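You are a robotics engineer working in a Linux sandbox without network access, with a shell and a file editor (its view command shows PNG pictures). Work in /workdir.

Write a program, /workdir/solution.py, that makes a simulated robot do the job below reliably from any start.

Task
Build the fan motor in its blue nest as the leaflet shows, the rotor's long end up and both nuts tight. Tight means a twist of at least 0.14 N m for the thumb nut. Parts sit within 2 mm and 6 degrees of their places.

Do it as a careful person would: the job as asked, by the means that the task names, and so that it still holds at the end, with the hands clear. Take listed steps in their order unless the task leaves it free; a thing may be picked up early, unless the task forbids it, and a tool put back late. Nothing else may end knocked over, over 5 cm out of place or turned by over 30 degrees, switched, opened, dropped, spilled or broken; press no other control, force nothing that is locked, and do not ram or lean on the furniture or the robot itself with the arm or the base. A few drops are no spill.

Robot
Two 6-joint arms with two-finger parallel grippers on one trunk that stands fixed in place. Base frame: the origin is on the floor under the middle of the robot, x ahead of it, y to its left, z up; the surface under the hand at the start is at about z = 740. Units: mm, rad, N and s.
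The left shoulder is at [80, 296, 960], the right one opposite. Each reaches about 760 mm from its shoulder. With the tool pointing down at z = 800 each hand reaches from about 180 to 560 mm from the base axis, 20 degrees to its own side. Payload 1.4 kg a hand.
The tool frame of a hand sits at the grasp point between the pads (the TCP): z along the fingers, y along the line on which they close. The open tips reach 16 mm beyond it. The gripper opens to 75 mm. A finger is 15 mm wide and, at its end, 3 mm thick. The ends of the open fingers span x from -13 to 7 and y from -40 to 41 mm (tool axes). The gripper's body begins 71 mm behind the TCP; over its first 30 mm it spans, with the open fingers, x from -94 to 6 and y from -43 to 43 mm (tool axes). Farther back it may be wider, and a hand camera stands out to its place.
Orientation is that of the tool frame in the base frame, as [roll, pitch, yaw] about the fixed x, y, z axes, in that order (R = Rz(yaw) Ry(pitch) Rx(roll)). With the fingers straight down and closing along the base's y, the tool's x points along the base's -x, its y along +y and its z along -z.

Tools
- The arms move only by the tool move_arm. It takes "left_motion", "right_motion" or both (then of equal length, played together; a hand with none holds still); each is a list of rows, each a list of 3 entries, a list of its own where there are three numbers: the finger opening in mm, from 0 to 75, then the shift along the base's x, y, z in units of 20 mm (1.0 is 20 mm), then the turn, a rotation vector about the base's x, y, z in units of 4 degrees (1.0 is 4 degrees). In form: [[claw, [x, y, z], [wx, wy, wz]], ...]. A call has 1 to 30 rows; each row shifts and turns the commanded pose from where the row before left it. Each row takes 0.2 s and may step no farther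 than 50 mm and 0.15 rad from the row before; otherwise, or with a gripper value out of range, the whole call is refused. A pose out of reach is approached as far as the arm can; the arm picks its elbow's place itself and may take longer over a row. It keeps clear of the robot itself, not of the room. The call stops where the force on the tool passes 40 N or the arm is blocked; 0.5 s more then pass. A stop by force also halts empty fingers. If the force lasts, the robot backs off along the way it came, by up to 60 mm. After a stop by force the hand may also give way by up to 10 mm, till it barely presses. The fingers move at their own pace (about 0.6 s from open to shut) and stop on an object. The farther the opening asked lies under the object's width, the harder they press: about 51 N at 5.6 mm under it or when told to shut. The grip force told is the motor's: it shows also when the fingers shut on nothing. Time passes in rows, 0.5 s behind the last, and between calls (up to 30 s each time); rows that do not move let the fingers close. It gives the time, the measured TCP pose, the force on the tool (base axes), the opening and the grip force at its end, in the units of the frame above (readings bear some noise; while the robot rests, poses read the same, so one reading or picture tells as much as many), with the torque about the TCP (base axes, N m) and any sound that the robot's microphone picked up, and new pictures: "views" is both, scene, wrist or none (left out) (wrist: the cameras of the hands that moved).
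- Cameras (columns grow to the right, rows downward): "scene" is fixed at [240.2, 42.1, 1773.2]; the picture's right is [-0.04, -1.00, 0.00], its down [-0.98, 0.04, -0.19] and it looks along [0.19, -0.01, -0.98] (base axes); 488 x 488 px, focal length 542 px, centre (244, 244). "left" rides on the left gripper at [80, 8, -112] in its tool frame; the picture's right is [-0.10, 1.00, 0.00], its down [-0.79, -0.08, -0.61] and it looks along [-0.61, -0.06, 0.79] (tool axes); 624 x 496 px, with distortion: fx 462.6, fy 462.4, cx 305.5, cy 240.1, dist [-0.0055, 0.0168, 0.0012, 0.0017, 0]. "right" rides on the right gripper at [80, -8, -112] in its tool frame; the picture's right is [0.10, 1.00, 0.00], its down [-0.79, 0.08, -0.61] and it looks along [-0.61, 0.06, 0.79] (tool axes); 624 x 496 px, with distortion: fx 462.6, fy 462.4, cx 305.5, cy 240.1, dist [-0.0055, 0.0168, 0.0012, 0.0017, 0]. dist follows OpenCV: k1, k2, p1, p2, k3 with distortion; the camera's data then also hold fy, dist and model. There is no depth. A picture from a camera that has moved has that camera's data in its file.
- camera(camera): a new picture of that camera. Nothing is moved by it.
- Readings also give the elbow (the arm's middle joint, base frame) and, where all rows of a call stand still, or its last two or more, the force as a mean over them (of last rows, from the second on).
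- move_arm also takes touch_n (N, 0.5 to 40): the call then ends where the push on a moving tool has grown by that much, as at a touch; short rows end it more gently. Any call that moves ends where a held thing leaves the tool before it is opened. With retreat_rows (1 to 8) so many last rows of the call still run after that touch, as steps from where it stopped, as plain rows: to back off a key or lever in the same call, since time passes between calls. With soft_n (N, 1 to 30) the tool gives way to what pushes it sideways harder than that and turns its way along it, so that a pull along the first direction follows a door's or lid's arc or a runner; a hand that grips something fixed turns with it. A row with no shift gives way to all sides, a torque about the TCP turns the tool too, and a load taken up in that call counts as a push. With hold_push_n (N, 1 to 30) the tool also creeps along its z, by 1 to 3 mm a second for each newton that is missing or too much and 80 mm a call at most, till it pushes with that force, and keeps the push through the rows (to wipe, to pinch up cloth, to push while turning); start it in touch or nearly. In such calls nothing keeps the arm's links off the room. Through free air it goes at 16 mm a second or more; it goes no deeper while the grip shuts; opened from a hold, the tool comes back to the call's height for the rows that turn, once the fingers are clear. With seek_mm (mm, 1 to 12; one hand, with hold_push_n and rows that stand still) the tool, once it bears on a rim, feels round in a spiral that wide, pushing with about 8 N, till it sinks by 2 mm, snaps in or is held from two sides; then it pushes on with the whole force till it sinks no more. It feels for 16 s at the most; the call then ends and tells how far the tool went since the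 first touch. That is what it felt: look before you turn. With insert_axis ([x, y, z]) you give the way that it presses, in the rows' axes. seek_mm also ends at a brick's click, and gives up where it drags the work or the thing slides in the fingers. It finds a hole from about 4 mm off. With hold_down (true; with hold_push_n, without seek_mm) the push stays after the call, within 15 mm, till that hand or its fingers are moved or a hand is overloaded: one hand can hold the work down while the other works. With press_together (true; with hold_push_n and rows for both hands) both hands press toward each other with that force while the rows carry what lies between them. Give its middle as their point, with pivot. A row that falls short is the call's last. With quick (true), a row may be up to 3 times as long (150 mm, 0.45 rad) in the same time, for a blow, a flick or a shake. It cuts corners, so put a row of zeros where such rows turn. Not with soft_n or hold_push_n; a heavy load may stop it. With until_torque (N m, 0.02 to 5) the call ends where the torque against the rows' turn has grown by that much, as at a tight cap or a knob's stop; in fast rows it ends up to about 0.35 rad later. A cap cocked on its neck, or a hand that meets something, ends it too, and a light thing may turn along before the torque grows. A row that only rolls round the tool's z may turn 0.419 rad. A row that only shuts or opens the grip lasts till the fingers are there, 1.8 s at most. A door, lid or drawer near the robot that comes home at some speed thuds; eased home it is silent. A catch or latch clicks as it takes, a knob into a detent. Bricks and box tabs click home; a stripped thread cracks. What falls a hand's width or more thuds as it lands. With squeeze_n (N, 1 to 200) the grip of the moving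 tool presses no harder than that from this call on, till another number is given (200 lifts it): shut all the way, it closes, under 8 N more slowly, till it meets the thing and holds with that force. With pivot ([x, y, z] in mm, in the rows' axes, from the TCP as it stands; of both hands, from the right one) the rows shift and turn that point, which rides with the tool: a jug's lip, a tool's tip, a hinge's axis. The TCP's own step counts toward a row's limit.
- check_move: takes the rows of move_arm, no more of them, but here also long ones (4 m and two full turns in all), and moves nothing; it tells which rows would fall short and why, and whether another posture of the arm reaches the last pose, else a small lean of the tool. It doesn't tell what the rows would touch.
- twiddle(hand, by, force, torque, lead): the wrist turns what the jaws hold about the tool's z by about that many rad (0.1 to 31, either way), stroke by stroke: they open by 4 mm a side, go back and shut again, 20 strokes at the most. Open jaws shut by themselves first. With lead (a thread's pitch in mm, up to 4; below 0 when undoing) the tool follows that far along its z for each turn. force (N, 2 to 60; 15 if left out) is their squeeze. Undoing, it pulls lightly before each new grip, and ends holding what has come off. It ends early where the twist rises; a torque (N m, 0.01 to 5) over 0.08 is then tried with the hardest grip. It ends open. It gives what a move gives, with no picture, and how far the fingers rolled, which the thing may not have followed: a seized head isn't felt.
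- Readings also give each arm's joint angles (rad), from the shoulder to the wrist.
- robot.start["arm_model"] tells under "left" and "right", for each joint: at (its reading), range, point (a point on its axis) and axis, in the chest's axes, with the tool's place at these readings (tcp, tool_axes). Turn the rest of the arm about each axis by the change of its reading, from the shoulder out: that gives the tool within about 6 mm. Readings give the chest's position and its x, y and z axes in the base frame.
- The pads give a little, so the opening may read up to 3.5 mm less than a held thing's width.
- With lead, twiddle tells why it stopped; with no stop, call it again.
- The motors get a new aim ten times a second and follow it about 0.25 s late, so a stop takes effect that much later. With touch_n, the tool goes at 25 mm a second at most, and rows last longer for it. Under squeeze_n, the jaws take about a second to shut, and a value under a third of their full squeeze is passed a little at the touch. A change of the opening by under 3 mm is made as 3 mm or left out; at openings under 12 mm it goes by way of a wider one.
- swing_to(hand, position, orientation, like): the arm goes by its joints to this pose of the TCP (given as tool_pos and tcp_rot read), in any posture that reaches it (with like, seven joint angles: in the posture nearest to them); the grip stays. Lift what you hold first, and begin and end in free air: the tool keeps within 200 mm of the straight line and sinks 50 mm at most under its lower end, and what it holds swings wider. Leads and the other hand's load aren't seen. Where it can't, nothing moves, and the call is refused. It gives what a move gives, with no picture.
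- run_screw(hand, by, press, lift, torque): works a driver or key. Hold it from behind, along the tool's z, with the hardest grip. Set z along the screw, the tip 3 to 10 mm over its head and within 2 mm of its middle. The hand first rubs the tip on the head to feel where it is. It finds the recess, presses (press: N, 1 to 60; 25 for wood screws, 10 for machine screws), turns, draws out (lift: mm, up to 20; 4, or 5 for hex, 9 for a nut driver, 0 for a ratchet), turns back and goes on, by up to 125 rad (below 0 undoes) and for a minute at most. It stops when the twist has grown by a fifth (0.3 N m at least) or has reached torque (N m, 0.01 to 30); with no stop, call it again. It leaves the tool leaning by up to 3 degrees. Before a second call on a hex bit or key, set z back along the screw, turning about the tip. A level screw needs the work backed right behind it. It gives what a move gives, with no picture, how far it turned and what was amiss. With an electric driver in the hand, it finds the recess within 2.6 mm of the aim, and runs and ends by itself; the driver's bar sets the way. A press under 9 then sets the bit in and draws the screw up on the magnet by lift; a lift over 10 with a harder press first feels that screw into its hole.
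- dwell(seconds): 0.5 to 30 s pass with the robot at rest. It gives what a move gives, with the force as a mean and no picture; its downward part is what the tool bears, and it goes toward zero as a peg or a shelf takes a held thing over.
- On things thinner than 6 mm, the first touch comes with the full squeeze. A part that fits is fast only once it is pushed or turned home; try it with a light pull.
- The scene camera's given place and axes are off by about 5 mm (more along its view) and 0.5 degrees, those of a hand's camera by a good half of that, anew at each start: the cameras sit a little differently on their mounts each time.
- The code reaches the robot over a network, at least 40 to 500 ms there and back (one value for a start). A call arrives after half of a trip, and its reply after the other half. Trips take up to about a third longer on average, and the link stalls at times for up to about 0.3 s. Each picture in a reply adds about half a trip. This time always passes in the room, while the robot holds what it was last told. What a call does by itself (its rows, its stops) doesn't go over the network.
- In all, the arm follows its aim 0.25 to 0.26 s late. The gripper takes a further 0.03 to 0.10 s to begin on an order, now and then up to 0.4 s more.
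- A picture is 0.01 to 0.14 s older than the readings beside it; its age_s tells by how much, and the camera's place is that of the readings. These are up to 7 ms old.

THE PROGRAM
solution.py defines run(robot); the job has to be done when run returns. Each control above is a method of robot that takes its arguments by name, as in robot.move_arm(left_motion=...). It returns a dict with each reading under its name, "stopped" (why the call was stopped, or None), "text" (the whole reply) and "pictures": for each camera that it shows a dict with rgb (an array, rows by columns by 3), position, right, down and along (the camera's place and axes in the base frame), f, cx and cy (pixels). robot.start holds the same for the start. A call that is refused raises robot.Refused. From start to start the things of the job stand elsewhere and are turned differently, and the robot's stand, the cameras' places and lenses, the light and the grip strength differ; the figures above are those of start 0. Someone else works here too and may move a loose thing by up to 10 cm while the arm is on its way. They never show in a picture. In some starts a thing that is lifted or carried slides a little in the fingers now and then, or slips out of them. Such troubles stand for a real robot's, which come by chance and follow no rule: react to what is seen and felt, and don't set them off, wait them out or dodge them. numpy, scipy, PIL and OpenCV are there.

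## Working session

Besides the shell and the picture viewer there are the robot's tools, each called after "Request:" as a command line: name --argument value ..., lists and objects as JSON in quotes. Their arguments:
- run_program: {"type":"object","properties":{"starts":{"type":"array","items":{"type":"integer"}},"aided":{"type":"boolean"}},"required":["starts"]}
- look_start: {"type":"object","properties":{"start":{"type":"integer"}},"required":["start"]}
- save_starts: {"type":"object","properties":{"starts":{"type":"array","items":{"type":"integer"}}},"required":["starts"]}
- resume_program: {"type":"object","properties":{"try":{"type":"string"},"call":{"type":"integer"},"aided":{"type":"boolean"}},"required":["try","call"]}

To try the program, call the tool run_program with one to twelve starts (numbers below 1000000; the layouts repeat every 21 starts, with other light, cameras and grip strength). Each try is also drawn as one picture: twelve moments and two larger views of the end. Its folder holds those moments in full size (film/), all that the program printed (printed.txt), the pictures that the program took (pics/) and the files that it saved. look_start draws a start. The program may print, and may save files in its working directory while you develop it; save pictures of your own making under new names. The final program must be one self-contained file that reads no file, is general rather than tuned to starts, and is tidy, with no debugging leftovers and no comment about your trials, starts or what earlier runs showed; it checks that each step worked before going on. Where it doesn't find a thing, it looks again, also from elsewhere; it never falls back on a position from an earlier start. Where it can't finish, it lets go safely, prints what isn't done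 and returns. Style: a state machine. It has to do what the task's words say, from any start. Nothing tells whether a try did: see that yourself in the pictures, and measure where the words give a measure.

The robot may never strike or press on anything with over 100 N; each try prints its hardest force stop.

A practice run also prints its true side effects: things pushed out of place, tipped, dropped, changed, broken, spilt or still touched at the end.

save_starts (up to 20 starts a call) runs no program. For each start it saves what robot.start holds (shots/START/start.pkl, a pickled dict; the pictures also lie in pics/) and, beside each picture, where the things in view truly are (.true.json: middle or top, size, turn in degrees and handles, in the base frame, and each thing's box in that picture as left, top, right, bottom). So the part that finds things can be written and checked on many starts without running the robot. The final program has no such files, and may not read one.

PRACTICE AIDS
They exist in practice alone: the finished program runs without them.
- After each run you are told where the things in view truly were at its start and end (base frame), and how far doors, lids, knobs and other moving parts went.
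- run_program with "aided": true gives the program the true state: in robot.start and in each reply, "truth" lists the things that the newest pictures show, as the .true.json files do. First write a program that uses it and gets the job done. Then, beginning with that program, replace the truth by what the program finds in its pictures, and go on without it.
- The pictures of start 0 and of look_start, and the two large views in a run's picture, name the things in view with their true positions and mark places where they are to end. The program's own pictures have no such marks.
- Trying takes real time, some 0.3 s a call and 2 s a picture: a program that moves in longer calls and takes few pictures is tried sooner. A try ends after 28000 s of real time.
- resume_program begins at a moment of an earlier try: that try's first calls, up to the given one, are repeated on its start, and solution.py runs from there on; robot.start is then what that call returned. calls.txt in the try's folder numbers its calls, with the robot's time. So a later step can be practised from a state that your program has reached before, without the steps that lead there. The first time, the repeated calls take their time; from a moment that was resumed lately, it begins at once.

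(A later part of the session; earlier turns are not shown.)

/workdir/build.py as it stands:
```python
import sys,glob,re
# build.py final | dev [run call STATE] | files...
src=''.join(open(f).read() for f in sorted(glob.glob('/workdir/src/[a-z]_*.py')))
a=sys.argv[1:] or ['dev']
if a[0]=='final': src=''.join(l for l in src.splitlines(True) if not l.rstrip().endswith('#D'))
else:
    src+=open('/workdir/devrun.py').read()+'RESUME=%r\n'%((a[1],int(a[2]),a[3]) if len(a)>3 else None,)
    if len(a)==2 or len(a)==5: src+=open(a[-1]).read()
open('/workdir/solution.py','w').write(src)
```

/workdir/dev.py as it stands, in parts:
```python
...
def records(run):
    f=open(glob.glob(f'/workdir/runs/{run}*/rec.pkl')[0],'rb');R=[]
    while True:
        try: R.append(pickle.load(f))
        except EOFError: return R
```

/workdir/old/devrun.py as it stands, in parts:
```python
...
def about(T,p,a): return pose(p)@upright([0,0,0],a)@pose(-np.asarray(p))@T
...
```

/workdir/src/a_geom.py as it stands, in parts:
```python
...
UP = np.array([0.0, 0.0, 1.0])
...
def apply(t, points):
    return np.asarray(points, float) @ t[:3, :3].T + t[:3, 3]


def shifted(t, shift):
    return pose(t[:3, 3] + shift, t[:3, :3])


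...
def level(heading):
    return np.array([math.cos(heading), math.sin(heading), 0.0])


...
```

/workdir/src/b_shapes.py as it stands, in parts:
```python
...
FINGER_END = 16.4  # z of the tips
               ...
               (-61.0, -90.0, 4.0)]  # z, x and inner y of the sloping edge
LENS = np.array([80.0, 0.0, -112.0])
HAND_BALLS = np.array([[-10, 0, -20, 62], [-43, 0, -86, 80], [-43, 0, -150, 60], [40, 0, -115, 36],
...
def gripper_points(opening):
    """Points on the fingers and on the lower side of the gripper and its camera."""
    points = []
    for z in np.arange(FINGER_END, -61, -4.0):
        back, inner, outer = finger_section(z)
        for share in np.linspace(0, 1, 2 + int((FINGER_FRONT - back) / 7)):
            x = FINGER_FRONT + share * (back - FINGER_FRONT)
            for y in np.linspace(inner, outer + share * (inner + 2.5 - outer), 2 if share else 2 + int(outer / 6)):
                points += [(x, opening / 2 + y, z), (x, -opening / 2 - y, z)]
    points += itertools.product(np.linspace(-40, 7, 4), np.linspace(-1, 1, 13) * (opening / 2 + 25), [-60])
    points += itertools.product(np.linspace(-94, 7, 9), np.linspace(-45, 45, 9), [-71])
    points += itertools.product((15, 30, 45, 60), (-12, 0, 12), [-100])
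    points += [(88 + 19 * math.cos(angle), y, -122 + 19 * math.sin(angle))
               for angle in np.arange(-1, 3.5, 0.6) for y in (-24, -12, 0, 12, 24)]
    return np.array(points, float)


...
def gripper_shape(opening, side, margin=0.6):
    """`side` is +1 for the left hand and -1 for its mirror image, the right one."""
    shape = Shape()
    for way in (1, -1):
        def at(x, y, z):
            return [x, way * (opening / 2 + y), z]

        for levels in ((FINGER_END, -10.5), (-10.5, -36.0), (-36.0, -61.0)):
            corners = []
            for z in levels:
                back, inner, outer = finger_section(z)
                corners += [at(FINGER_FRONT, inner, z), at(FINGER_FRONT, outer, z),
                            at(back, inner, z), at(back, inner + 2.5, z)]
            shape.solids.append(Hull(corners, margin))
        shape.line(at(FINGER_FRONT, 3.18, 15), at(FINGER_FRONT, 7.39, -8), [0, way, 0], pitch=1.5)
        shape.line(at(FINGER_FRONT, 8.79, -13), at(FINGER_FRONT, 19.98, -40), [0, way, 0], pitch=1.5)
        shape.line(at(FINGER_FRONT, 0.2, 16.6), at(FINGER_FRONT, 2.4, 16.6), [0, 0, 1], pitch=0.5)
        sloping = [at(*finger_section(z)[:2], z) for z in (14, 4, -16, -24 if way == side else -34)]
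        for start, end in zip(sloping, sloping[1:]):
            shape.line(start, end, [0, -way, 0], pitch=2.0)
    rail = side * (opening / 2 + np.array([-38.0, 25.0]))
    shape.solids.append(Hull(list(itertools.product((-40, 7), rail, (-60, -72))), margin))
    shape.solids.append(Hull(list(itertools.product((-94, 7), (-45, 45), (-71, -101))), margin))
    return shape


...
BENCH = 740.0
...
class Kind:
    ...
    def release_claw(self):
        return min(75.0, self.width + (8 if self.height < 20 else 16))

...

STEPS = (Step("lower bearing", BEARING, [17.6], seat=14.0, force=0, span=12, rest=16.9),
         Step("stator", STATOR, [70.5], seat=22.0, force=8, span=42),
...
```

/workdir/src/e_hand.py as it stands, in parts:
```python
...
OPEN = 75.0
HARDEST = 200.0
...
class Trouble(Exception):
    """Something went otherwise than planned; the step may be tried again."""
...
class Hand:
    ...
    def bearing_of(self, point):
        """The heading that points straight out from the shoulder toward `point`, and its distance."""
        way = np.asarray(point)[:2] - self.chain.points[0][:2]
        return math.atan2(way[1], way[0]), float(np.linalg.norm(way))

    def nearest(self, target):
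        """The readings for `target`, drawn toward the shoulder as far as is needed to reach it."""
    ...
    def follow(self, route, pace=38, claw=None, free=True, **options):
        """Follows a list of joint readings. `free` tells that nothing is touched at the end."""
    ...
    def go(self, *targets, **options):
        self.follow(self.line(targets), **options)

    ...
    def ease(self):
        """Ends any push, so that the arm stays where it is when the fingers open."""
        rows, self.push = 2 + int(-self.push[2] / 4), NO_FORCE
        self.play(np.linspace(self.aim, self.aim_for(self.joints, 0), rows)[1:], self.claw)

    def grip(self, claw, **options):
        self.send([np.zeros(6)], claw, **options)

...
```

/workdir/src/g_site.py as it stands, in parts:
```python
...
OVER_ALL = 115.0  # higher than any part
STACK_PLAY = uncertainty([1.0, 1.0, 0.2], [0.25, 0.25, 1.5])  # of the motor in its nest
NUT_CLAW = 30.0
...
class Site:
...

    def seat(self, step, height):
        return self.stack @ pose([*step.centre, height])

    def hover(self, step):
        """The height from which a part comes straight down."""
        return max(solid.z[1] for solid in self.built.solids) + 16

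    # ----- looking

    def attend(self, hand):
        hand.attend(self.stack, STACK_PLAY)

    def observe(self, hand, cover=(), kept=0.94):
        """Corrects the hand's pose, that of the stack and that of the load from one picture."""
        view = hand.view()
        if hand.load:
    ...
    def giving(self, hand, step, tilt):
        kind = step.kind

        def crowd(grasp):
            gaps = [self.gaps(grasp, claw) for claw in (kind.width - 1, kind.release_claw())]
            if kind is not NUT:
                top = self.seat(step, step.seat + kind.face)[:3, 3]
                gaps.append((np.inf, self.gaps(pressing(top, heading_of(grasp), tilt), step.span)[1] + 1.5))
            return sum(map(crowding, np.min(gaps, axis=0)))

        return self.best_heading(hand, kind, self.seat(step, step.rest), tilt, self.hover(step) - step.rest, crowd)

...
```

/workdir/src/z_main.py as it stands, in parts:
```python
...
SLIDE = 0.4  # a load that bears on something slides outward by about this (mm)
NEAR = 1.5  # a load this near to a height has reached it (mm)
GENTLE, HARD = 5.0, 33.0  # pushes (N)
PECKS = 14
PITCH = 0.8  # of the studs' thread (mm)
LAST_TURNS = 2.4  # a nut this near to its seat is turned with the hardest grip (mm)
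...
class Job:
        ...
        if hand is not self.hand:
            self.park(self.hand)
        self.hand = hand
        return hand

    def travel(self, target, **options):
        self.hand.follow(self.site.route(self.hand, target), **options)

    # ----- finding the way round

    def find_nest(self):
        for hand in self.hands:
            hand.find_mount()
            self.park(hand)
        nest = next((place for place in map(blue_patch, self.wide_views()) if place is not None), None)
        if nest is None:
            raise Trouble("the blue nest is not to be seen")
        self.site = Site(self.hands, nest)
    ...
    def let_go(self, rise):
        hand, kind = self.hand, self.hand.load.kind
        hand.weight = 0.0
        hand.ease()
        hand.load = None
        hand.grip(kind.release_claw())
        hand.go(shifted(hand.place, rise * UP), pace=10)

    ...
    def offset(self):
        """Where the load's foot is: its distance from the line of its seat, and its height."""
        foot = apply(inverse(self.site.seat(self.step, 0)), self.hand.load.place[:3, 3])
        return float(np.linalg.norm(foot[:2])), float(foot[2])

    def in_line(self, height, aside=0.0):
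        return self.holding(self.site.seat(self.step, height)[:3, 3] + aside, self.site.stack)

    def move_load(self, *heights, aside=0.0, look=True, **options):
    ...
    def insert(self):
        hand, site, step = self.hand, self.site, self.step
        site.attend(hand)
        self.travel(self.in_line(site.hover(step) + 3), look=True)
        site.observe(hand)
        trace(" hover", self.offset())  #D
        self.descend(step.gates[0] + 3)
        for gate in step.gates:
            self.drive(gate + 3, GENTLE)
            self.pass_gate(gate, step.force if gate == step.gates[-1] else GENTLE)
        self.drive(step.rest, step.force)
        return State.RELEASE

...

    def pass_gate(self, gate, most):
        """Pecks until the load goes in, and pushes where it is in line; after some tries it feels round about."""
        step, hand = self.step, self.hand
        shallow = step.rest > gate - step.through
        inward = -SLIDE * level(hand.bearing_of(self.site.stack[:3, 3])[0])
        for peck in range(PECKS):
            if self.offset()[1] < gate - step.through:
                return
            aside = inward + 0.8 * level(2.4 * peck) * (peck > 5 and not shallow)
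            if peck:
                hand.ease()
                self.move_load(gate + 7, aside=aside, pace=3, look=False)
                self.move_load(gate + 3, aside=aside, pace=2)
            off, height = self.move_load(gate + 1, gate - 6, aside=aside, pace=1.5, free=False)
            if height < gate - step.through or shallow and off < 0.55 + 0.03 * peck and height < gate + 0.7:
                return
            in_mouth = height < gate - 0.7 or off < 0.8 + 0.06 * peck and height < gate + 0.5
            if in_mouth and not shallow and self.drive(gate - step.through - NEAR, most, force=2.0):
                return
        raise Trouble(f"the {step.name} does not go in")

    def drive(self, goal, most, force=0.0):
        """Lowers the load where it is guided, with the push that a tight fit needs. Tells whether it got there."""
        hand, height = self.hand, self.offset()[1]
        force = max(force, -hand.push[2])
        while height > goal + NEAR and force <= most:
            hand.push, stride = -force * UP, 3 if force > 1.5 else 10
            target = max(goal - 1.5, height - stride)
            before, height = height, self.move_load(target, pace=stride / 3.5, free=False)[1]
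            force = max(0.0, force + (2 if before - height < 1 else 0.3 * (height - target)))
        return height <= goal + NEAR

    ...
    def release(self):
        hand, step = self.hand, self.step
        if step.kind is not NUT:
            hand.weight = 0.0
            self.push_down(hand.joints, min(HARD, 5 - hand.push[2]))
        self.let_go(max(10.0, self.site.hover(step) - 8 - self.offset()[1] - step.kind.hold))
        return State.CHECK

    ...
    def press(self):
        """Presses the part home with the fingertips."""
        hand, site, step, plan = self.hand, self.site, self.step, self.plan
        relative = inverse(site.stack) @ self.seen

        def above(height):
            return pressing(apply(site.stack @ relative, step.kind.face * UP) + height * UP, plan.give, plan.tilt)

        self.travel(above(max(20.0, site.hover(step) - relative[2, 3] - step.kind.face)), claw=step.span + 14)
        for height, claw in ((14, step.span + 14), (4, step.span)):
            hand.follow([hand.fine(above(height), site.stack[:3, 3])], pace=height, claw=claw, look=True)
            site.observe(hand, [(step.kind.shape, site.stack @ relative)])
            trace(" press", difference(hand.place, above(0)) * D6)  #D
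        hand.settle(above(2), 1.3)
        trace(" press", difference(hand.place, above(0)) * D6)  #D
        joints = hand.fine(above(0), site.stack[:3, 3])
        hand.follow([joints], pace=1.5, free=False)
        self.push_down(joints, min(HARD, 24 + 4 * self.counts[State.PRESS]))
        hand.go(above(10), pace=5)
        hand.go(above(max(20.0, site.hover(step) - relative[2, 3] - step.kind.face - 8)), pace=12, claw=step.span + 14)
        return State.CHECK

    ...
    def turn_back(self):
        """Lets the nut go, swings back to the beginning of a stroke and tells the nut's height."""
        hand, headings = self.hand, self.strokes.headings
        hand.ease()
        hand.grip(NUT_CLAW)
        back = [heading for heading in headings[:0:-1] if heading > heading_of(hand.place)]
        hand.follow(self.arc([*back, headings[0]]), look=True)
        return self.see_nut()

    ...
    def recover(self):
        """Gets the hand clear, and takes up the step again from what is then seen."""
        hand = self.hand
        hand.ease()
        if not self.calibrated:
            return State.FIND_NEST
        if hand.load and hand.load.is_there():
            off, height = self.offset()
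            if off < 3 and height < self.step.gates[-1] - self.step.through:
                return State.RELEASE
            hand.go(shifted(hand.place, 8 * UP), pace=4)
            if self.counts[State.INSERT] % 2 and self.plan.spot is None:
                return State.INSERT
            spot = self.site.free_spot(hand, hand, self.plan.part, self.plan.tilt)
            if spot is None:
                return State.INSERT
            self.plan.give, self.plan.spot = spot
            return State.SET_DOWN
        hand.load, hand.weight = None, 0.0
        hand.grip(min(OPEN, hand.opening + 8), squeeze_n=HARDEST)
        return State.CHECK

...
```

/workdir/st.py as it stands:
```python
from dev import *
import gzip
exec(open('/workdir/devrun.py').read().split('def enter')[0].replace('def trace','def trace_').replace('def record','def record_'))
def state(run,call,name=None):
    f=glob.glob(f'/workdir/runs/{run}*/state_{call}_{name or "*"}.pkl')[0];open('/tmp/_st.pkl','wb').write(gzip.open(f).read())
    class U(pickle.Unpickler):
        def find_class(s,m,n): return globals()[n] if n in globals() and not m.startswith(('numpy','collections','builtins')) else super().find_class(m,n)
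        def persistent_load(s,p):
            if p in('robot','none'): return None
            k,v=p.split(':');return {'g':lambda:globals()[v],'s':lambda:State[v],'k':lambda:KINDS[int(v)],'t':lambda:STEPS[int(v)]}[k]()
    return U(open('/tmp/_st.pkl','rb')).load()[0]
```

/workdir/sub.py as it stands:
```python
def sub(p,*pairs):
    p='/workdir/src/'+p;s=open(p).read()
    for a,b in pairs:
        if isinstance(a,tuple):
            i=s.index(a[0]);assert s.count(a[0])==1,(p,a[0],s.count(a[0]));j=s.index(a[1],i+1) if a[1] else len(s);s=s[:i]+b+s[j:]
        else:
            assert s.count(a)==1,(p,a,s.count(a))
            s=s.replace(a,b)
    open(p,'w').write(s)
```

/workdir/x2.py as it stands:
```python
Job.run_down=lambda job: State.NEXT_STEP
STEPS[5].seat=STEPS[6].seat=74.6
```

View /workdir/tmp/a.png

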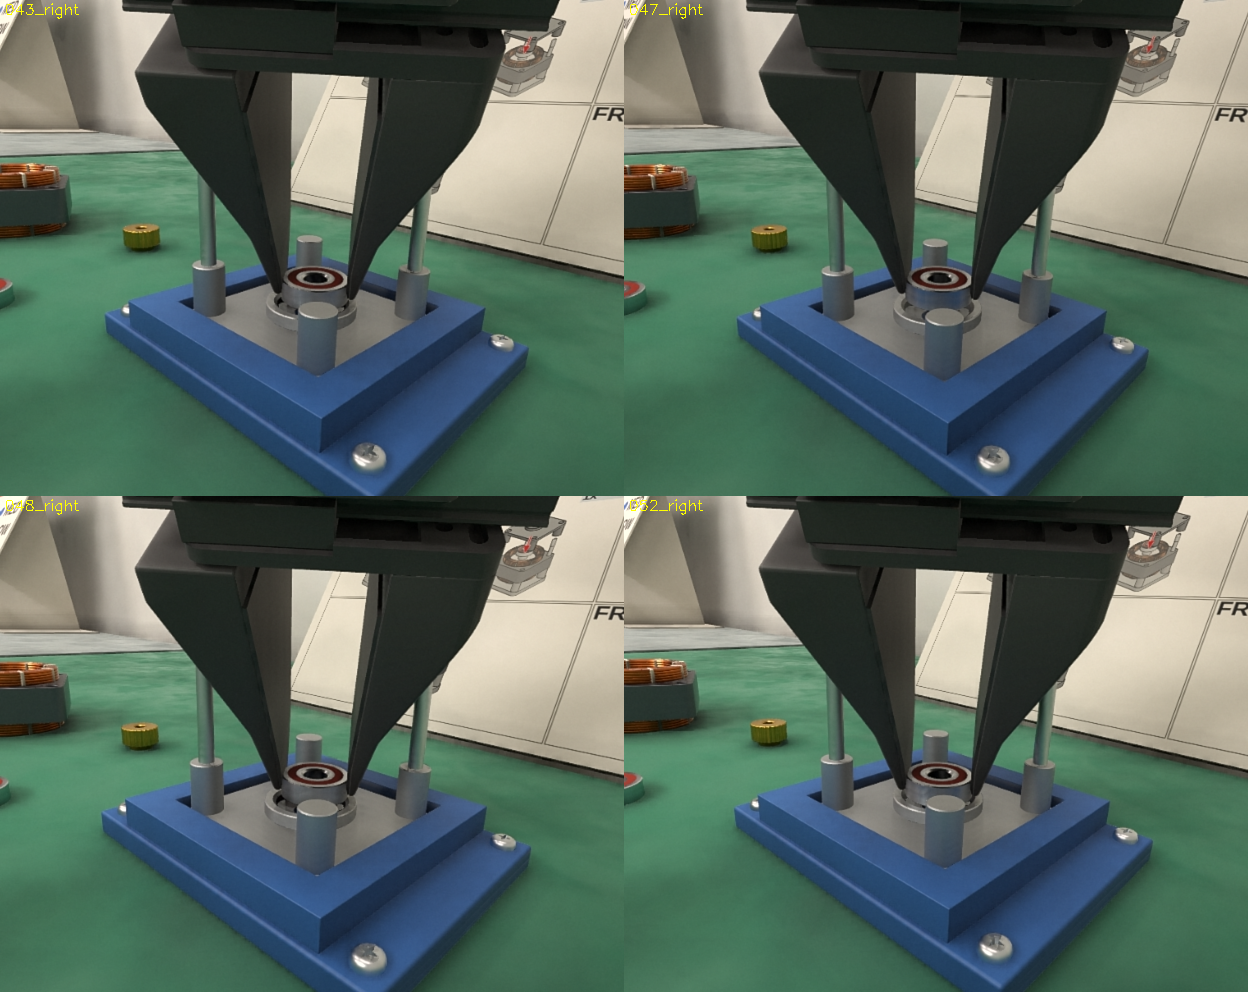

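```bash
cd /workdir && grep -E "pushed ([12][0-9]|3)" runs/04[37]*/log.txt runs/038*/log.txt | cut -c1-120; cat > a9.py <<'E'
from st import *
for run,calls in (('047_start89',(43,44,45,46)),('047_start90',(342,343,344,345))):
    R=[r for r in records(run) if r['what']=='move']
    for r in R:
        if r['n'] in calls: print(r['n'],r['joints'].round(3).tolist(),'aim',r['aim'].round(3).tolist(),r['command'][:3,3],r['force'],r['torque'],r['push'])
E
python a9.py; python -c "
from st import *
print(state('047_start89',39).hand.chain.limits)"
```

```text
runs/047_start86/log.txt:  pushed 28 [0.6, 0.4, 25.6]
runs/047_start87/log.txt:  pushed 28 [-2.7, -0.3, 25.5]
runs/047_start87/log.txt:  pushed 18.916827465254286 [-3.1, 1.5, 16.9]
runs/047_start90/log.txt:  pushed 28 [-1.3, 0.5, 24.0]
runs/047_start90/log.txt:  pushed 19.03720638994489 [-4.4, -1.8, 16.9]
runs/047_start91/log.txt:  pushed 28 [3.7, -2.8, 24.4]
runs/038_start64/log.txt:  pushed 28 [0.2, -1.8, 23.4]
runs/038_start64/log.txt:  pushed 3 [3.3, -0.7, 1.9]
runs/038_start64/log.txt:  pushed 28 [3.6, -1.1, 22.7]
runs/038_start64/log.txt:  pushed 32 [5.0, -1.5, 24.5]
runs/038_start64/log.txt:  pushed 33 [6.5, -2.7, 26.2]
runs/038_start64/log.txt:  pushed 3 [3.7, -2.6, 2.6]
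runs/038_start64/log.txt:  pushed 3 [0.7, -0.1, 1.4]
runs/038_start64/log.txt:  pushed 3 [0.9, 0.0, 1.3]
runs/038_start67/log.txt:  pushed 28 [-0.9, 0.1, 24.2]
runs/038_start67/log.txt:  pushed 3 [3.8, -3.8, 2.1]
runs/038_start67/log.txt:  pushed 28 [1.1, -1.3, 25.1]
runs/038_start67/log.txt:  pushed 32 [2.8, -3.1, 28.4]
runs/038_start67/log.txt:  pushed 3 [-0.2, 0.1, 1.5]
runs/038_start67/log.txt:  pushed 3 [-1.9, -2.0, 2.4]
runs/038_start67/log.txt:  pushed 28 [1.1, -0.1, 24.3]
runs/038_start67/log.txt:  pushed 32 [3.7, 1.7, 27.9]
runs/038_start67/log.txt:  pushed 33 [3.7, 2.1, 29.1]
runs/038_start67/log.txt:  pushed 33 [2.3, 0.9, 29.1]
43 [0.515, 0.946, 1.272, 0.38, 1.396, -0.15] aim [0.514, 0.961, 1.266, 0.384, 1.407, -0.154] [529.73 -11.56 781.15] [-1.8, 0.2, 1.2] [0.08, 0.14, 0.01] [0. 0. 0.]
44 [0.515, 0.949, 1.272, 0.372, 1.398, -0.147] aim [0.513, 0.965, 1.281, 0.365, 1.405, -0.142] [528.08 -11.8  776.05] [1.2, 0.8, 2.0] [-0.05, 0.09, 0.04] [0. 0. 0.]
45 [0.518, 0.952, 1.278, 0.351, 1.396, -0.147] aim [0.513, 1.134, 1.386, 0.614, 1.451, -0.157] [410.07 -87.8  667.34] [-0.1, 0.1, 0.6] [0.09, -0.07, 0.02] [ -0.  -0. -28.]
46 [0.518, 0.952, 1.278, 0.363, 1.396, -0.147] aim [0.517, 0.948, 1.28, 0.349, 1.397, -0.146] [532.38  -5.58 786.8 ] [-2.0, -2.1, 0.8] [0.1, -0.04, -0.02] [0. 0. 0.]
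342 [0.475, 1.096, 1.011, 0.438, 1.44, -0.129] aim [0.474, 1.113, 0.994, 0.447, 1.439, -0.141] [581.9  -14.85 779.1 ] [-5.0, -1.8, 0.5] [0.0, 0.03, -0.02] [0. 0. 0.]
343 [0.476, 1.101, 1.004, 0.435, 1.44, -0.129] aim [0.474, 1.117, 0.996, 0.429, 1.431, -0.135] [583.64 -12.14 778.41] [-8.4, -3.7, 2.0] [-0.02, 0.05, -0.01] [0. 0. 0.]
344 [0.476, 1.133, 0.997, 0.463, 1.445, -0.133] aim [0.474, 1.299, 1.122, 0.713, 1.469, -0.138] [445.73 -90.   645.67] [-1.3, 0.5, 24.0] [0.0, -0.21, -0.03] [ -0.  -0. -28.]
345 [0.477, 1.114, 0.988, 0.45, 1.44, -0.131] aim [0.475, 1.127, 0.993, 0.466, 1.436, -0.137] [575.21 -16.69 769.58] [-5.8, -2.0, 3.3] [0.01, 0.01, 0.01] [0. 0. 0.]
[[-2.58  3.02]
 [-1.54  2.06]
 [ 0.03  3.05]
 [-1.54  1.54]
 [ 0.03  3.11]
 [-2.06  2.06]]
```

```bash
cd /workdir && grep -B1 -A1 -E "slid" runs/047_start{86,87,91}/log.txt | grep -v taken | cut -c14-200; for s in 86 91; do awk '/== INSERT (first|second)/{f=1} /== RELEASE/{f=0} f' runs/047_start$s/log.txt | grep -v taken | cut -c1-150; done
```

```text
t86/log.txt-== INSERT stator call 63 pics 41 t 129.4 real 101
t86/log.txt: slid [ 2.44  0.07  4.49 -0.03  1.02  0.11][h0.88][0.89/145][0.87/278] hover (4.6539085962139595, 88.55144969161563)
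t86/log.txt-[h0.88][0.96/129][0.86/321] -> [73.5] [0.1 0.9 0. ] [-3.   1.8 72.4] 

t86/log.txt-== INSERT rotor call 89 pics 59 t 181.7 real 150
t86/log.txt: slid [ 1.63  0.03  1.86 -0.14 -0.1   0.09][h0.81][0.00/0][0.79/57] hover (3.511783095949947, 95.84438691116952)
t86/log.txt-[h0.87][0.00/0][0.80/115] -> [67.84] [ 0.1  0.3 -0.1] [ 1.2  2.  67.2] 

t86/log.txt-  closed 20.7 [ 9.96 -0.02 20.76]
t86/log.txt: slid [-2.31 -0.17 -1.7  -0.01  0.65  0.02][h0.94] at [ 7.66 -0.17 19.07]
t86/log.txt-

t87/log.txt-== INSERT stator call 76 pics 50 t 182.1 real 130
t87/log.txt: slid [ 2.19 -0.02  1.77  0.08  1.6   0.08][h0.65][0.88/94][0.77/133] hover (6.464099360996506, 89.99755665459134)
t87/log.txt-[h0.65][0.93/118][0.82/239] -> [80.5] [-0.1  1.3 -0.4] [-2.4 -0.1 75.5] 

t91/log.txt-  closed 15.7 [ 7.77  0.58 20.85]
t91/log.txt: slid [-0.7   0.28 -0.38 -0.02 -0.21  0.01][h0.90] at [ 7.06  0.28 20.47]
t91/log.txt-

t91/log.txt- -> [85.3] [-0.4  0.4  0. ] [ 0.   0.2 85.6] 
t91/log.txt: slid [-0.38 -0.03  0.63 -0.02  0.32  0.  ][h0.78][0.93/234][0.82/466] -> [81.3] [-0.5  0.3  0. ] [ 1.1 -0.7 80.4] 
t91/log.txt-[h0.80][0.92/246][0.83/466] -> [79.3 72.3] [-0.5  0.3  0. ] [ 1.  -0.7 78.2] 
== INSERT first nut call 174 pics 116 t 339.9 real 302
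[h0.74][0.00/0][0.64/77] hover (2.560503601796362, 121.78879846409757)
[h0.63][0.00/0][0.79/230] -> [93.79] [-0.2  0.   0.2] [ 0.8  0.4 94.4] 
[h0.86][0.00/0][0.78/291] -> [81.3] [-0.2  0.2  0. ] [ 0.7 -0.4 81.7] 
[h0.82][0.00/0][0.80/340] -> [79.3 72.3] [-0.3  0.2 -0.1] [-0.6 -0.1 75.1] 

== INSERT second nut call 195 pics 131 t 378.4 real 335
[h0.83][0.00/0][0.86/362] hover (1.6054212978839004, 123.0593039844349)
[h0.83][0.90/49][0.83/625] -> [95.06] [-0.   0.9 -0. ] [-3.3 -2.4 86. ] 
[h0.83][0.85/39][0.81/632] -> [81.3] [ 0.6 -0.  -0. ] [ 1.   0.4 83.7] 
[h0.81][0.90/39][0.81/629] -> [81.3] [ 0.6  0.  -0. ] [ 0.9  0.4 83.4] 
[h0.82][0.90/39][0.82/626] -> [81.3] [ 0.6  0.  -0.1] [ 0.8  0.3 83.5] 
[h0.85][0.89/44][0.82/636] -> [81.3] [ 0.2  0.5 -0. ] [ 0.5  0.1 81.8] 
[h0.86][0.91/57][0.79/639] -> [79.3 72.3] [ 0.3  0.4 -0. ] [ 0.6  0.1 77.7] 
[h0.87][0.85/54][0.78/646] -> [74.67] [ 0.5  0.2 -0. ] [ 0.5  0.1 77.5] -2.0
 -> [85.3] [ 0.3  0.4 -0. ] [ 0.2 -0.1 83.6] 
[h0.82][0.93/42][0.81/635] -> [81.3] [0.5 0.1 0. ] [ 1.2  0.6 81.4] 
[h0.88](!)[0.89/56][0.79/641] -> [79.3 72.3] [ 0.5  0.1 -0. ] [ 0.5  0.  77.5] 
[h0.86][0.92/66][0.80/642] -> [74.47] [ 0.4  0.1 -0. ] [-0.7 -0.7 75.1] -2.0

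== INSERT first nut call 205 pics 134 t 382.4 real 350
[h0.78][0.00/0][0.83/265] hover (1.691979459010994, 124.7098507561949)
[h0.83][0.93/15][0.81/442] -> [96.71] [ 0.7  0.2 -0.1] [ 0.6  0.6 96.7] 
[h0.81][0.91/43][0.78/514] -> [81.3] [ 0.7 -0.  -0.1] [ 0.8  0.8 83.5] 
[h0.77][0.96/50][0.82/520] -> [81.3] [0.4 0.2 0.2] [-0.5 -0.4 81.1] 
[h0.78][0.93/45][0.80/515] -> [79.3 72.3] [ 0.7 -0.4  0.1] [ 2.9  1.6 78.4] 
 -> [85.3] [ 0.6  0.  -0.1] [ 0.5  0.2 84.3] 
[h0.79][0.97/38][0.78/510] -> [81.3] [ 0.7 -0.3  0. ] [ 2.   1.  82.8] 
[h0.77][0.96/50][0.81/514] -> [79.3 72.3] [ 0.7 -0.2 -0. ] [ 2.   1.  78.4] 
 -> [85.3] [ 0.5  0.2 -0. ] [-0.1  0.  86.9] 
[h0.77][0.96/46][0.80/517] -> [81.3] [ 0.6  0.1 -0. ] [ 0.4  0.2 81.2] 
[h0.78][0.93/60][0.81/530] -> [79.3 72.3] [ 0.6  0.  -0. ] [ 0.2  0.1 77.7] 
[h0.81][0.96/71][0.80/524] -> [74.72] [ 0.5  0.  -0.1] [-0.9 -0.7 75.3] -2.0

== INSERT second nut call 236 pics 155 t 436.0 real 413
[h0.84][0.98/121][0.82/591] hover (1.9633977036020045, 121.96912708259651)
[h0.82][0.97/220][0.83/488] -> [93.97] [-0.3 -0.   0.1] [ 0.2  1.3 91.1] 
[h0.80][0.94/247][0.82/461] -> [81.3] [-0.2  0.4  0.1] [-0.6  1.1 80.3] 
[h0.80][0.93/238][0.83/465] -> [79.3 72.3] [-0.8 -0.1  0. ] [ 2.  -1.2 78.6] 
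 -> [85.3] [-0.4  0.4  0. ] [ 0.   0.2 85.6] 
 slid [-0.38 -0.03  0.63 -0.02  0.32  0.  ][h0.78][0.93/234][0.82/466] -> [81.3] [-0.5  0.3  0. ] [ 1.1 -0.7 80.4] 
[h0.80][0.92/246][0.83/466] -> [79.3 72.3] [-0.5  0.3  0. ] [ 1.  -0.7 78.2] 
 -> [85.3] [-0.4  0.4  0.1] [ 0.4  0.  82.1] 
[h0.82](!)[0.91/244][0.82/464] -> [81.3] [-0.4  0.3  0.1] [-0.3  0.3 80.3] 
[h0.80](!)[0.91/255][0.83/456] -> [79.3 72.3] [-0.6  0.1  0.1] [-1.2 -0.1 75.4] 
```

```bash
cd /workdir && python - <<'E'
from sub import sub
sub('b_shapes.py',
('''LENS = np.array''','''FINGER_SIDE = 15.3  # the greatest thickness behind the front face
LENS = np.array'''),
('''            for y in np.linspace(inner, outer + share * (inner + 2.5 - outer), 2 if share else 2 + int(outer / 6)):
''','''            for y in np.linspace(inner, min(outer, FINGER_SIDE) if share else outer, 2 + int(outer / 8)):
'''),
('at(back, inner, z), at(back, inner + 2.5, z)]','at(back, inner, z), at(back, min(outer, FINGER_SIDE), z)]'),
('((FINGER_END, -10.5), (-10.5, -36.0), (-36.0, -61.0))','((FINGER_END, -10.5), (-10.5, -32.0), (-32.0, -61.0))'),
('self.width + (8 if self.height < 20 else 16)','self.width + (6 if self.height < 20 else 16)'),
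('BEARING, [17.6], seat=14.0, force=0, span=12, rest=16.9','BEARING, [17.9], seat=14.0, force=0, span=12, rest=16.9'))
sub('z_main.py',
('PECKS = 14\n','PECKS, RUBS = 7, 3\n'),
(('    def pass_gate(self, gate, most):','    def drive('),'''    def pass_gate(self, gate, most):
        """Sets the load on the rim and rubs it into line until it goes in; later tries feel round about."""
        step, hand = self.step, self.hand
        shallow = step.rest > gate - step.through
        inward = -SLIDE * level(hand.bearing_of(self.site.stack[:3, 3])[0])
        for peck in range(PECKS):
            if self.offset()[1] < gate - step.through:
                return
            aside, tolerance = 0.8 * level(2.4 * peck) * (peck > 1), 0.8 + 0.1 * peck
            if peck:
                hand.ease()
                self.move_load(gate + 7, aside=aside + inward, pace=3, look=False)
                self.move_load(gate + 3, aside=aside + inward, pace=2)
            off, height = self.move_load(gate + 1, gate - 3.5, aside=aside + inward, pace=1.5, free=False)
            for _ in range(RUBS):
                if height > gate - step.through and (off > tolerance or height > gate + 0.5):
                    hand.push = -LIGHT * UP
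                    off, height = self.move_load(height - 0.5, aside=aside, pace=1, free=False)
            in_mouth = height < gate - 0.7 or off < tolerance and height < gate + 0.5
            if in_mouth and (shallow or self.drive(gate - step.through - NEAR, most, LIGHT)):
                return
        raise Trouble(f"the {step.name} does not go in")

'''),
('GENTLE, HARD = 5.0, 33.0','LIGHT, GENTLE, HARD = 2.0, 5.0, 33.0'),
('''    # ----- finding the way round
''','''    def rise(self):
        """Takes the fingers straight up, out from among the studs and parts."""
        hand = self.hand
        height = BENCH + self.site.top() + 6 - apply(hand.place, gripper_points(hand.opening))[:, 2].min()
        if height > 3:
            hand.follow([hand.nearest(shifted(hand.place, height * UP))], pace=12)

    # ----- finding the way round
'''),
('''        site.attend(hand)
        foot = site.seat(step, step.seat + step.kind.face)[:3, 3]
''','''        self.rise()
        site.attend(hand)
        foot = site.seat(step, step.seat + step.kind.face)[:3, 3]
'''),
('''        self.let_go(max(10.0, self.site.hover(step) - 8 - self.offset()[1] - step.kind.hold))
''','''        self.let_go(max(10.0, self.site.top() + 8 - self.offset()[1] - step.kind.hold))
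'''),
('self.in_line(site.hover(step) + 3)','self.in_line(site.top() + HOVER + 3)'),
('''        self.travel(above(max(20.0, site.hover(step) - relative[2, 3] - step.kind.face)), claw=step.span + 14)
''','''        clear = max(20.0, site.top() + 12 - relative[2, 3] - step.kind.face)
        self.travel(above(clear + 4), claw=step.span + 14)
'''),
('''        hand.go(above(max(20.0, site.hover(step) - relative[2, 3] - step.kind.face - 8)), pace=12, claw=step.span + 14)
''','''        hand.go(above(clear), pace=12, claw=step.span + 14)
'''),
('''        hand.grip(min(OPEN, hand.opening + 8), squeeze_n=HARDEST)
''','''        if hand.claw == 0:
            hand.grip(min(OPEN, hand.opening + 6), squeeze_n=HARDEST)
'''),
('''        hand.grip(NUT_CLAW)
        hand.follow([hand.nearest(shifted(hand.place, 16 * UP))], pace=8)
''','''        hand.grip(NUT_CLAW)
'''))
sub('g_site.py',(('    def hover(self, step):','    # ----- looking'),'''    def top(self):
        return max(solid.z[1] for solid in self.built.solids)

'''),
('self.hover(step) - step.rest','self.top() + HOVER - step.rest'),
('STACK_PLAY =','HOVER = 16.0  # a part comes straight down from this far over the stack\nSTACK_PLAY ='))
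E
grep -n hover src/*.py; (python t3.py 0 1 2 3 4 5 6 7 8 9 & python t3.py 10 11 12 13 14 15 16 17 18 19; wait) | sort -n
```

```text
src/z_main.py:279:        trace(" hover", self.offset())  #D
0 [535.0, 90.0] l18/-45c12 l18/-0c10 l38/-22c20 l18/-22c3 r18/43c22>l18/-0c6 l30/-22c7 [l26:72] l34/-22c18 [l26:132]  16
1 [535.0, 190.0] l18/-45c13 l34/-0c15 l18/-15c1 l18/-15c1 r22/43c16>l18/-0c3 l18/-15c2 [l18:84] r18/43c13>l18/-8c1 [l26:132]  14
2 [535.0, 40.0] l26/-37c13 l26/-0c13 l34/-30c14 r46/49c39>l26/-30c5 l26/-0c9 l30/-30c8 [l30:60] r34/38c9 [l30:132]  13
3 [535.0, 140.0] l18/-45c12 l34/-0c18 l34/-15c9 l22/-15c3 l18/-0c8 l22/-22c4 [l22:78] l18/-15c1 [l26:132]  13
4 [535.0, -10.0] l26/-37c15 l30/-0c19 l46/-37c40 l30/-30c8 r30/0c18 r30/30c7 [r34:60] l22/-30c5 [l30:132]  13
5 [535, -10] l26/-37c15 r26/0c17 l34/-30c13 l34/-30c10 r30/0c14 r30/30c8 [r34:60] r42/38c34 [l30:132]  14
6 [585.0, -10.0] l34/-37c23 l38/0c28 r34/30c11 r34/30c12 r38/0c29 r38/22c19 [r46:54] l34/-30c9 [l34:96]  15
7 [535.0, -10.0] l26/-37c15 l30/0c15 r34/30c14 r38/30c26 r30/0c18 r30/30c7 [r34:60] l22/-30c5 [l30:132]  15
8 [535.0, -10.0] l26/-37c15 l30/0c19 r26/30c6 l50/-43c45>r26/30c7 r30/0c16 r30/30c7 [r34:60] r26/38c6 [l30:132]  16
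9 [535.0, 190.0] l18/-45c13 l46/-43c73>l18/-0c4 l18/-15c0 l18/-15c1 l18/-0c8 l22/-15c2 [l18:84] r38/43c28>l18/-8c1 [l26:132]  16
10 [535.0, 190.0] l18/-45c12 l34/0c12 l18/-15c0 l18/-15c1 l18/0c7 l18/-15c2 [l18:84] l30/-7c7 [l26:132]  15
11 [535.0, 40.0] l26/-37c13 l26/0c12 l26/-30c5 l26/-30c5 r34/0c19 r34/30c10 [l30:60] r38/38c25 [l30:132]  13
12 [535.0, -10.0] l26/-37c15 l30/0c13 r26/30c6 r30/30c7 r30/0c12 r30/30c7 [r34:60] l22/-30c4 [l30:132]  12
13 [535.0, -10.0] l26/-37c15 l30/-0c15 r26/30c6 l30/-30c8 r30/0c13 r30/30c7 [r34:60] r26/38c6 [l30:132]  12
14 [585.0, -10.0] l34/-37c23 l38/-0c28 r34/30c11 r34/30c12 r38/0c27 r38/22c18 [r46:54] r34/30c11 [l34:96]  14
15 [535, 90] l18/-45c12 l30/0c16 l34/-22c11 l18/-22c3 l30/0c12 l30/-22c7 [l26:72] l34/-22c29 [l26:132]  15
16 [535, 90] l18/-45c12 l18/-0c8 l34/-22c10 l34/-22c12 l38/-0c35 l34/-22c11 [l26:72] r18/43c12>l18/-22c1 [l26:132]  16
17 [535.0, 40.0] l26/-37c13 l26/-0c15 l34/-30c14 l26/-30c5 r34/0c23 l34/-30c8 [l30:60] r34/38c9 [l30:132]  15
18 [535, 90] l26/-37c14 l18/-0c8 l18/-22c2 l26/-22c7 r18/43c23>l18/-0c6 l26/-22c6 [l26:72] r18/43c12>l18/-22c1 [l26:132]  17
19 [535.0, 90.0] l18/-45c12 l18/0c8 l18/-22c2 l18/-22c2 r18/43c19>l18/0c6 l34/-22c10 [l26:72] l30/-22c10 [l26:132]  17/workdir/src/g_site.py:189: RuntimeWarning: overflow encountered in multiply
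  bare = cv2.distanceTransform(self.chart.bare.astype(np.uint8), cv2.DIST_L2, 3) * CELL
/workdir/src/g_site.py:189: RuntimeWarning: overflow encountered in multiply
  bare = cv2.distanceTransform(self.chart.bare.astype(np.uint8), cv2.DIST_L2, 3) * CELL
```

```bash
cd /workdir && python build.py dev x2.py
```

```text
(no output)
```

Request:
run_program --starts '[110,111,113,93,94,95,96,97,98,99,100,101]' --aided true

```text
start 110: the program ran to its end; ended at 438 s after 232 calls; force stops 0; side effects: none; picture: runs/049_start110/film.png
truly, at the start (base frame, mm): ball bearing middle [431.0, -84.0, 743.0], turned 134.0 degrees; ball bearing middle [648.0, 218.0, 743.0], turned 31.0 degrees; wound stator middle [393.0, 3.0, 758.0], turned -178.0 degrees; rotor middle [619.0, 61.0, 786.0], turned 45.0 degrees; front motor bracket middle [424.0, -304.0, 752.0], turned -109.0 degrees; thumb nut middle [655.0, -30.0, 746.0], turned -157.0 degrees; thumb nut middle [518.0, -383.0, 746.0], turned 24.0 degrees; rear motor bracket middle [535.0, -10.0, 783.0], turned -90.0 degrees
truly, at the end (base frame, mm): wound stator middle [535.0, -11.0, 780.0], turned -179.0 degrees; rotor middle [535.0, -11.0, 796.0], turned 41.0 degrees; front motor bracket middle [535.0, -10.0, 802.0], turned -89.0 degrees; thumb nut middle [511.0, 13.0, 821.0], turned -144.0 degrees; thumb nut middle [558.0, -33.0, 821.0], turned 50.0 degrees; rear motor bracket middle [535.0, -10.0, 783.0], turned -90.0 degrees
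The motor is built and both nuts are tight.

start 111: the program ran to its end; ended at 644 s after 342 calls; force stops 1, the hardest at 44 N; side effects: none; picture: runs/049_start111/film.png
truly, at the start (base frame, mm): ball bearing middle [424.0, -34.0, 743.0], turned -44.0 degrees; ball bearing middle [519.0, 102.0, 743.0], turned 67.0 degrees; wound stator middle [565.0, 215.0, 758.0], turned -113.0 degrees; rotor middle [461.0, 23.0, 786.0], turned -98.0 degrees; front motor bracket middle [548.0, -287.0, 752.0], turned -144.0 degrees; thumb nut middle [431.0, 91.0, 746.0], turned -148.0 degrees; thumb nut middle [600.0, 130.0, 746.0], turned 106.0 degrees; rear motor bracket middle [585.0, -10.0, 783.0], turned -90.0 degrees
truly, at the end (base frame, mm): wound stator middle [584.0, -10.0, 780.0], turned -90.0 degrees; rotor middle [585.0, -10.0, 796.0], turned -104.0 degrees; front motor bracket middle [584.0, -10.0, 802.0], turned -180.0 degrees; thumb nut middle [608.0, -33.0, 821.0], turned -173.0 degrees; thumb nut middle [561.0, 13.0, 821.0], turned 82.0 degrees; rear motor bracket middle [585.0, -10.0, 783.0], turned -90.0 degrees
The motor is built and both nuts are tight.

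start 113: the program ran to its end; ended at 454 s after 258 calls; force stops 0; side effects: none; picture: runs/049_start113/film.png
truly, at the start (base frame, mm): ball bearing middle [688.0, 43.0, 743.0], turned -108.0 degrees; ball bearing middle [368.0, 77.0, 743.0], turned 169.0 degrees; wound stator middle [531.0, 164.0, 758.0], turned 123.0 degrees; rotor middle [414.0, 21.0, 786.0], turned 66.0 degrees; front motor bracket middle [426.0, -86.0, 752.0], turned -178.0 degrees; thumb nut middle [465.0, 79.0, 746.0], turned 5.0 degrees; thumb nut middle [368.0, -227.0, 746.0], turned -146.0 degrees; rear motor bracket middle [535.0, -10.0, 783.0], turned -90.0 degrees
truly, at the end (base frame, mm): wound stator middle [535.0, -10.0, 780.0], turned 91.0 degrees; rotor middle [535.0, -10.0, 796.0], turned 54.0 degrees; front motor bracket middle [535.0, -9.0, 802.0], turned -180.0 degrees; thumb nut middle [558.0, -33.0, 821.0], turned -12.0 degrees; thumb nut middle [511.0, 13.0, 821.0], turned -119.0 degrees; rear motor bracket middle [535.0, -10.0, 783.0], turned -90.0 degrees
The motor is built and both nuts are tight.

start 93: the program ran to its end; ended at 332 s after 137 calls; force stops 0; side effects: none; picture: runs/049_start93/film.png
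truly, at the start (base frame, mm): ball bearing middle [436.0, 452.0, 743.0], turned 1.0 degrees; ball bearing middle [483.0, 100.0, 743.0], turned 41.0 degrees; wound stator middle [662.0, 44.0, 758.0], turned 40.0 degrees; rotor middle [470.0, 44.0, 786.0], turned -138.0 degrees; front motor bracket middle [371.0, 148.0, 752.0], turned -74.0 degrees; thumb nut middle [579.0, 288.0, 746.0], turned -91.0 degrees; thumb nut middle [662.0, -103.0, 746.0], turned 128.0 degrees; rear motor bracket middle [535.0, 190.0, 783.0], turned -90.0 degrees
truly, at the end (base frame, mm): ball bearing middle [535.0, 190.0, 758.0], turned -73.0 degrees; ball bearing middle [483.0, 100.0, 743.0], turned 41.0 degrees; wound stator middle [662.0, 44.0, 758.0], turned 40.0 degrees; rotor middle [470.0, 44.0, 786.0], turned -138.0 degrees; front motor bracket middle [371.0, 148.0, 752.0], turned -74.0 degrees; thumb nut middle [579.0, 288.0, 746.0], turned -91.0 degrees; thumb nut middle [662.0, -103.0, 746.0], turned 128.0 degrees; rear motor bracket middle [535.0, 190.0, 783.0], turned -90.0 degrees
Not done: stator, rotor, upper bearing, front bracket, first nut, second nut. Last trouble: no hand can bring the stator to its place.

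start 94: the program ran to its end; ended at 457 s after 246 calls; force stops 0; side effects: none; picture: runs/049_start94/film.png
truly, at the start (base frame, mm): ball bearing middle [447.0, 14.0, 743.0], turned -66.0 degrees; ball bearing middle [522.0, 347.0, 743.0], turned 114.0 degrees; wound stator middle [659.0, 298.0, 758.0], turned 90.0 degrees; rotor middle [377.0, 37.0, 786.0], turned -85.0 degrees; front motor bracket middle [386.0, 133.0, 752.0], turned 27.0 degrees; thumb nut middle [391.0, 314.0, 746.0], turned 116.0 degrees; thumb nut middle [504.0, -53.0, 746.0], turned 100.0 degrees; rear motor bracket middle [535.0, 190.0, 783.0], turned -90.0 degrees
truly, at the end (base frame, mm): wound stator middle [534.0, 190.0, 780.0], turned 90.0 degrees; rotor middle [534.0, 190.0, 796.0], turned -61.0 degrees; front motor bracket middle [534.0, 190.0, 802.0], turned 90.0 degrees; thumb nut middle [558.0, 167.0, 821.0], turned 99.0 degrees; thumb nut middle [512.0, 213.0, 821.0], turned 128.0 degrees; rear motor bracket middle [535.0, 190.0, 783.0], turned -90.0 degrees
The motor is built and both nuts are tight.

start 95: the program ran to its end; ended at 487 s after 232 calls; force stops 0; side effects: none; picture: runs/049_start95/film.png
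truly, at the start (base frame, mm): ball bearing middle [439.0, 90.0, 743.0], turned -29.0 degrees; ball bearing middle [390.0, 182.0, 743.0], turned 96.0 degrees; wound stator middle [481.0, 213.0, 758.0], turned 102.0 degrees; rotor middle [433.0, 13.0, 786.0], turned -5.0 degrees; front motor bracket middle [620.0, -196.0, 752.0], turned 105.0 degrees; thumb nut middle [654.0, -73.0, 746.0], turned 161.0 degrees; thumb nut middle [550.0, -296.0, 746.0], turned -51.0 degrees; rear motor bracket middle [535.0, 40.0, 783.0], turned -90.0 degrees
truly, at the end (base frame, mm): wound stator middle [535.0, 40.0, 780.0], turned 91.0 degrees; rotor middle [535.0, 40.0, 796.0], turned 5.0 degrees; front motor bracket middle [534.0, 40.0, 802.0], turned 91.0 degrees; thumb nut middle [511.0, 63.0, 821.0], turned -180.0 degrees; thumb nut middle [558.0, 17.0, 821.0], turned -20.0 degrees
The motor is built and both nuts are tight.

start 96: the program ran to its end; ended at 466 s after 224 calls; force stops 1, the hardest at 40 N; side effects: none; picture: runs/049_start96/film.png
truly, at the start (base frame, mm): ball bearing middle [523.0, -116.0, 743.0], turned -78.0 degrees; ball bearing middle [310.0, 13.0, 743.0], turned 24.0 degrees; wound stator middle [588.0, 111.0, 758.0], turned 162.0 degrees; rotor middle [507.0, -344.0, 786.0], turned 135.0 degrees; front motor bracket middle [355.0, -60.0, 752.0], turned -50.0 degrees; thumb nut middle [404.0, 43.0, 746.0], turned 129.0 degrees; thumb nut middle [380.0, -211.0, 746.0], turned 22.0 degrees; rear motor bracket middle [535.0, -10.0, 783.0], turned -90.0 degrees
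truly, at the end (base frame, mm): wound stator middle [535.0, -10.0, 780.0], turned 179.0 degrees; rotor middle [534.0, -10.0, 796.0], turned 170.0 degrees; front motor bracket middle [534.0, -10.0, 802.0], turned -89.0 degrees; thumb nut middle [512.0, 13.0, 821.0], turned 115.0 degrees; thumb nut middle [558.0, -33.0, 821.0], turned 38.0 degrees; rear motor bracket middle [535.0, -10.0, 783.0], turned -90.0 degrees
The motor is built and both nuts are tight.

start 97: the program ran to its end; ended at 591 s after 274 calls; force stops 0; side effects: none; picture: runs/049_start97/film.png
truly, at the start (base frame, mm): ball bearing middle [382.0, 134.0, 743.0], turned 10.0 degrees; ball bearing middle [594.0, 199.0, 743.0], turned 114.0 degrees; wound stator middle [604.0, 95.0, 758.0], turned 164.0 degrees; rotor middle [418.0, -258.0, 786.0], turned -180.0 degrees; front motor bracket middle [430.0, -124.0, 752.0], turned 14.0 degrees; thumb nut middle [359.0, -1.0, 746.0], turned 126.0 degrees; thumb nut middle [418.0, -200.0, 746.0], turned -31.0 degrees; rear motor bracket middle [535.0, -10.0, 783.0], turned -90.0 degrees
truly, at the end (base frame, mm): wound stator middle [535.0, -10.0, 780.0], turned 180.0 degrees; rotor middle [535.0, -10.0, 796.0], turned -157.0 degrees; front motor bracket middle [535.0, -10.0, 802.0], turned -1.0 degrees; thumb nut middle [512.0, 13.0, 821.0], turned 144.0 degrees; thumb nut middle [558.0, -33.0, 821.0], turned -18.0 degrees; rear motor bracket middle [535.0, -10.0, 783.0], turned -91.0 degrees
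The motor is built and both nuts are tight.

start 98: the program ran to its end; ended at 411 s after 230 calls; force stops 0; side effects: none; picture: runs/049_start98/film.png
truly, at the start (base frame, mm): ball bearing middle [530.0, 134.0, 743.0], turned -82.0 degrees; ball bearing middle [490.0, 4.0, 743.0], turned -60.0 degrees; wound stator middle [645.0, 136.0, 758.0], turned 85.0 degrees; rotor middle [530.0, -341.0, 786.0], turned 102.0 degrees; front motor bracket middle [534.0, -160.0, 752.0], turned 131.0 degrees; thumb nut middle [449.0, -25.0, 746.0], turned -85.0 degrees; thumb nut middle [542.0, -230.0, 746.0], turned -162.0 degrees
truly, at the end (base frame, mm): wound stator middle [585.0, -10.0, 780.0], turned 90.0 degrees; rotor middle [585.0, -10.0, 796.0], turned 142.0 degrees; front motor bracket middle [585.0, -10.0, 802.0], turned 90.0 degrees; thumb nut middle [561.0, 13.0, 821.0], turned -85.0 degrees; thumb nut middle [608.0, -33.0, 821.0], turned -132.0 degrees; rear motor bracket middle [585.0, -10.0, 783.0], turned -90.0 degrees
The motor is built and both nuts are tight.

start 99: the program ran to its end; ended at 1032 s after 612 calls; force stops 0; side effects: none; picture: runs/049_start99/film.png
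truly, at the start (base frame, mm): ball bearing middle [304.0, -2.0, 743.0], turned 117.0 degrees; ball bearing middle [568.0, 275.0, 743.0], turned 108.0 degrees; wound stator middle [616.0, 204.0, 758.0], turned -43.0 degrees; rotor middle [626.0, 99.0, 786.0], turned 109.0 degrees; front motor bracket middle [375.0, -185.0, 752.0], turned 115.0 degrees; thumb nut middle [613.0, 33.0, 746.0], turned -58.0 degrees; thumb nut middle [471.0, -79.0, 746.0], turned 56.0 degrees; rear motor bracket middle [535.0, 90.0, 783.0], turned -90.0 degrees
truly, at the end (base frame, mm): ball bearing middle [535.0, 90.0, 802.0], turned 148.0 degrees; wound stator middle [535.0, 89.0, 780.0], turned 0.0 degrees; rotor middle [535.0, 90.0, 796.0], turned 99.0 degrees; front motor bracket middle [534.0, 90.0, 802.0], turned 180.0 degrees; thumb nut middle [613.0, 33.0, 746.0], turned -58.0 degrees; thumb nut middle [558.0, 66.0, 821.0], turned -2.0 degrees
Not done: second nut. Last trouble: the thumb nut is no longer where it was.

start 100: the program ran to its end; ended at 536 s after 255 calls; force stops 0; side effects: none; picture: runs/049_start100/film.png
truly, at the start (base frame, mm): ball bearing middle [398.0, -1.0, 743.0], turned -67.0 degrees; ball bearing middle [658.0, 207.0, 743.0], turned 108.0 degrees; wound stator middle [411.0, 94.0, 758.0], turned 44.0 degrees; rotor middle [639.0, 150.0, 786.0], turned 8.0 degrees; front motor bracket middle [636.0, 60.0, 752.0], turned -173.0 degrees; thumb nut middle [511.0, -96.0, 746.0], turned -142.0 degrees; thumb nut middle [502.0, -151.0, 746.0], turned 167.0 degrees; rear motor bracket middle [535.0, 90.0, 783.0], turned -90.0 degrees
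truly, at the end (base frame, mm): wound stator middle [534.0, 90.0, 780.0], turned 91.0 degrees; rotor middle [535.0, 90.0, 796.0], turned 1.0 degrees; front motor bracket middle [535.0, 90.0, 802.0], turned -180.0 degrees; thumb nut middle [558.0, 67.0, 821.0], turned -138.0 degrees; thumb nut middle [511.0, 113.0, 821.0], turned -133.0 degrees
The motor is built and both nuts are tight.

start 101: the program ran to its end; ended at 616 s after 321 calls; force stops 0; side effects: none; picture: runs/049_start101/film.png
truly, at the start (base frame, mm): ball bearing middle [420.0, 45.0, 743.0], turned 137.0 degrees; ball bearing middle [439.0, 317.0, 743.0], turned 74.0 degrees; wound stator middle [318.0, 209.0, 758.0], turned -63.0 degrees; rotor middle [602.0, 20.0, 786.0], turned 76.0 degrees; front motor bracket middle [439.0, -249.0, 752.0], turned 156.0 degrees; thumb nut middle [499.0, -63.0, 746.0], turned -63.0 degrees; thumb nut middle [515.0, -119.0, 746.0], turned 158.0 degrees; rear motor bracket middle [535.0, 40.0, 783.0], turned -90.0 degrees
truly, at the end (base frame, mm): wound stator middle [535.0, 40.0, 780.0], turned -91.0 degrees; rotor middle [535.0, 40.0, 796.0], turned 72.0 degrees; front motor bracket middle [535.0, 40.0, 802.0], turned 180.0 degrees; thumb nut middle [558.0, 17.0, 821.0], turned -52.0 degrees; thumb nut middle [512.0, 64.0, 821.0], turned 173.0 degrees
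The motor is built and both nuts are tight.
```

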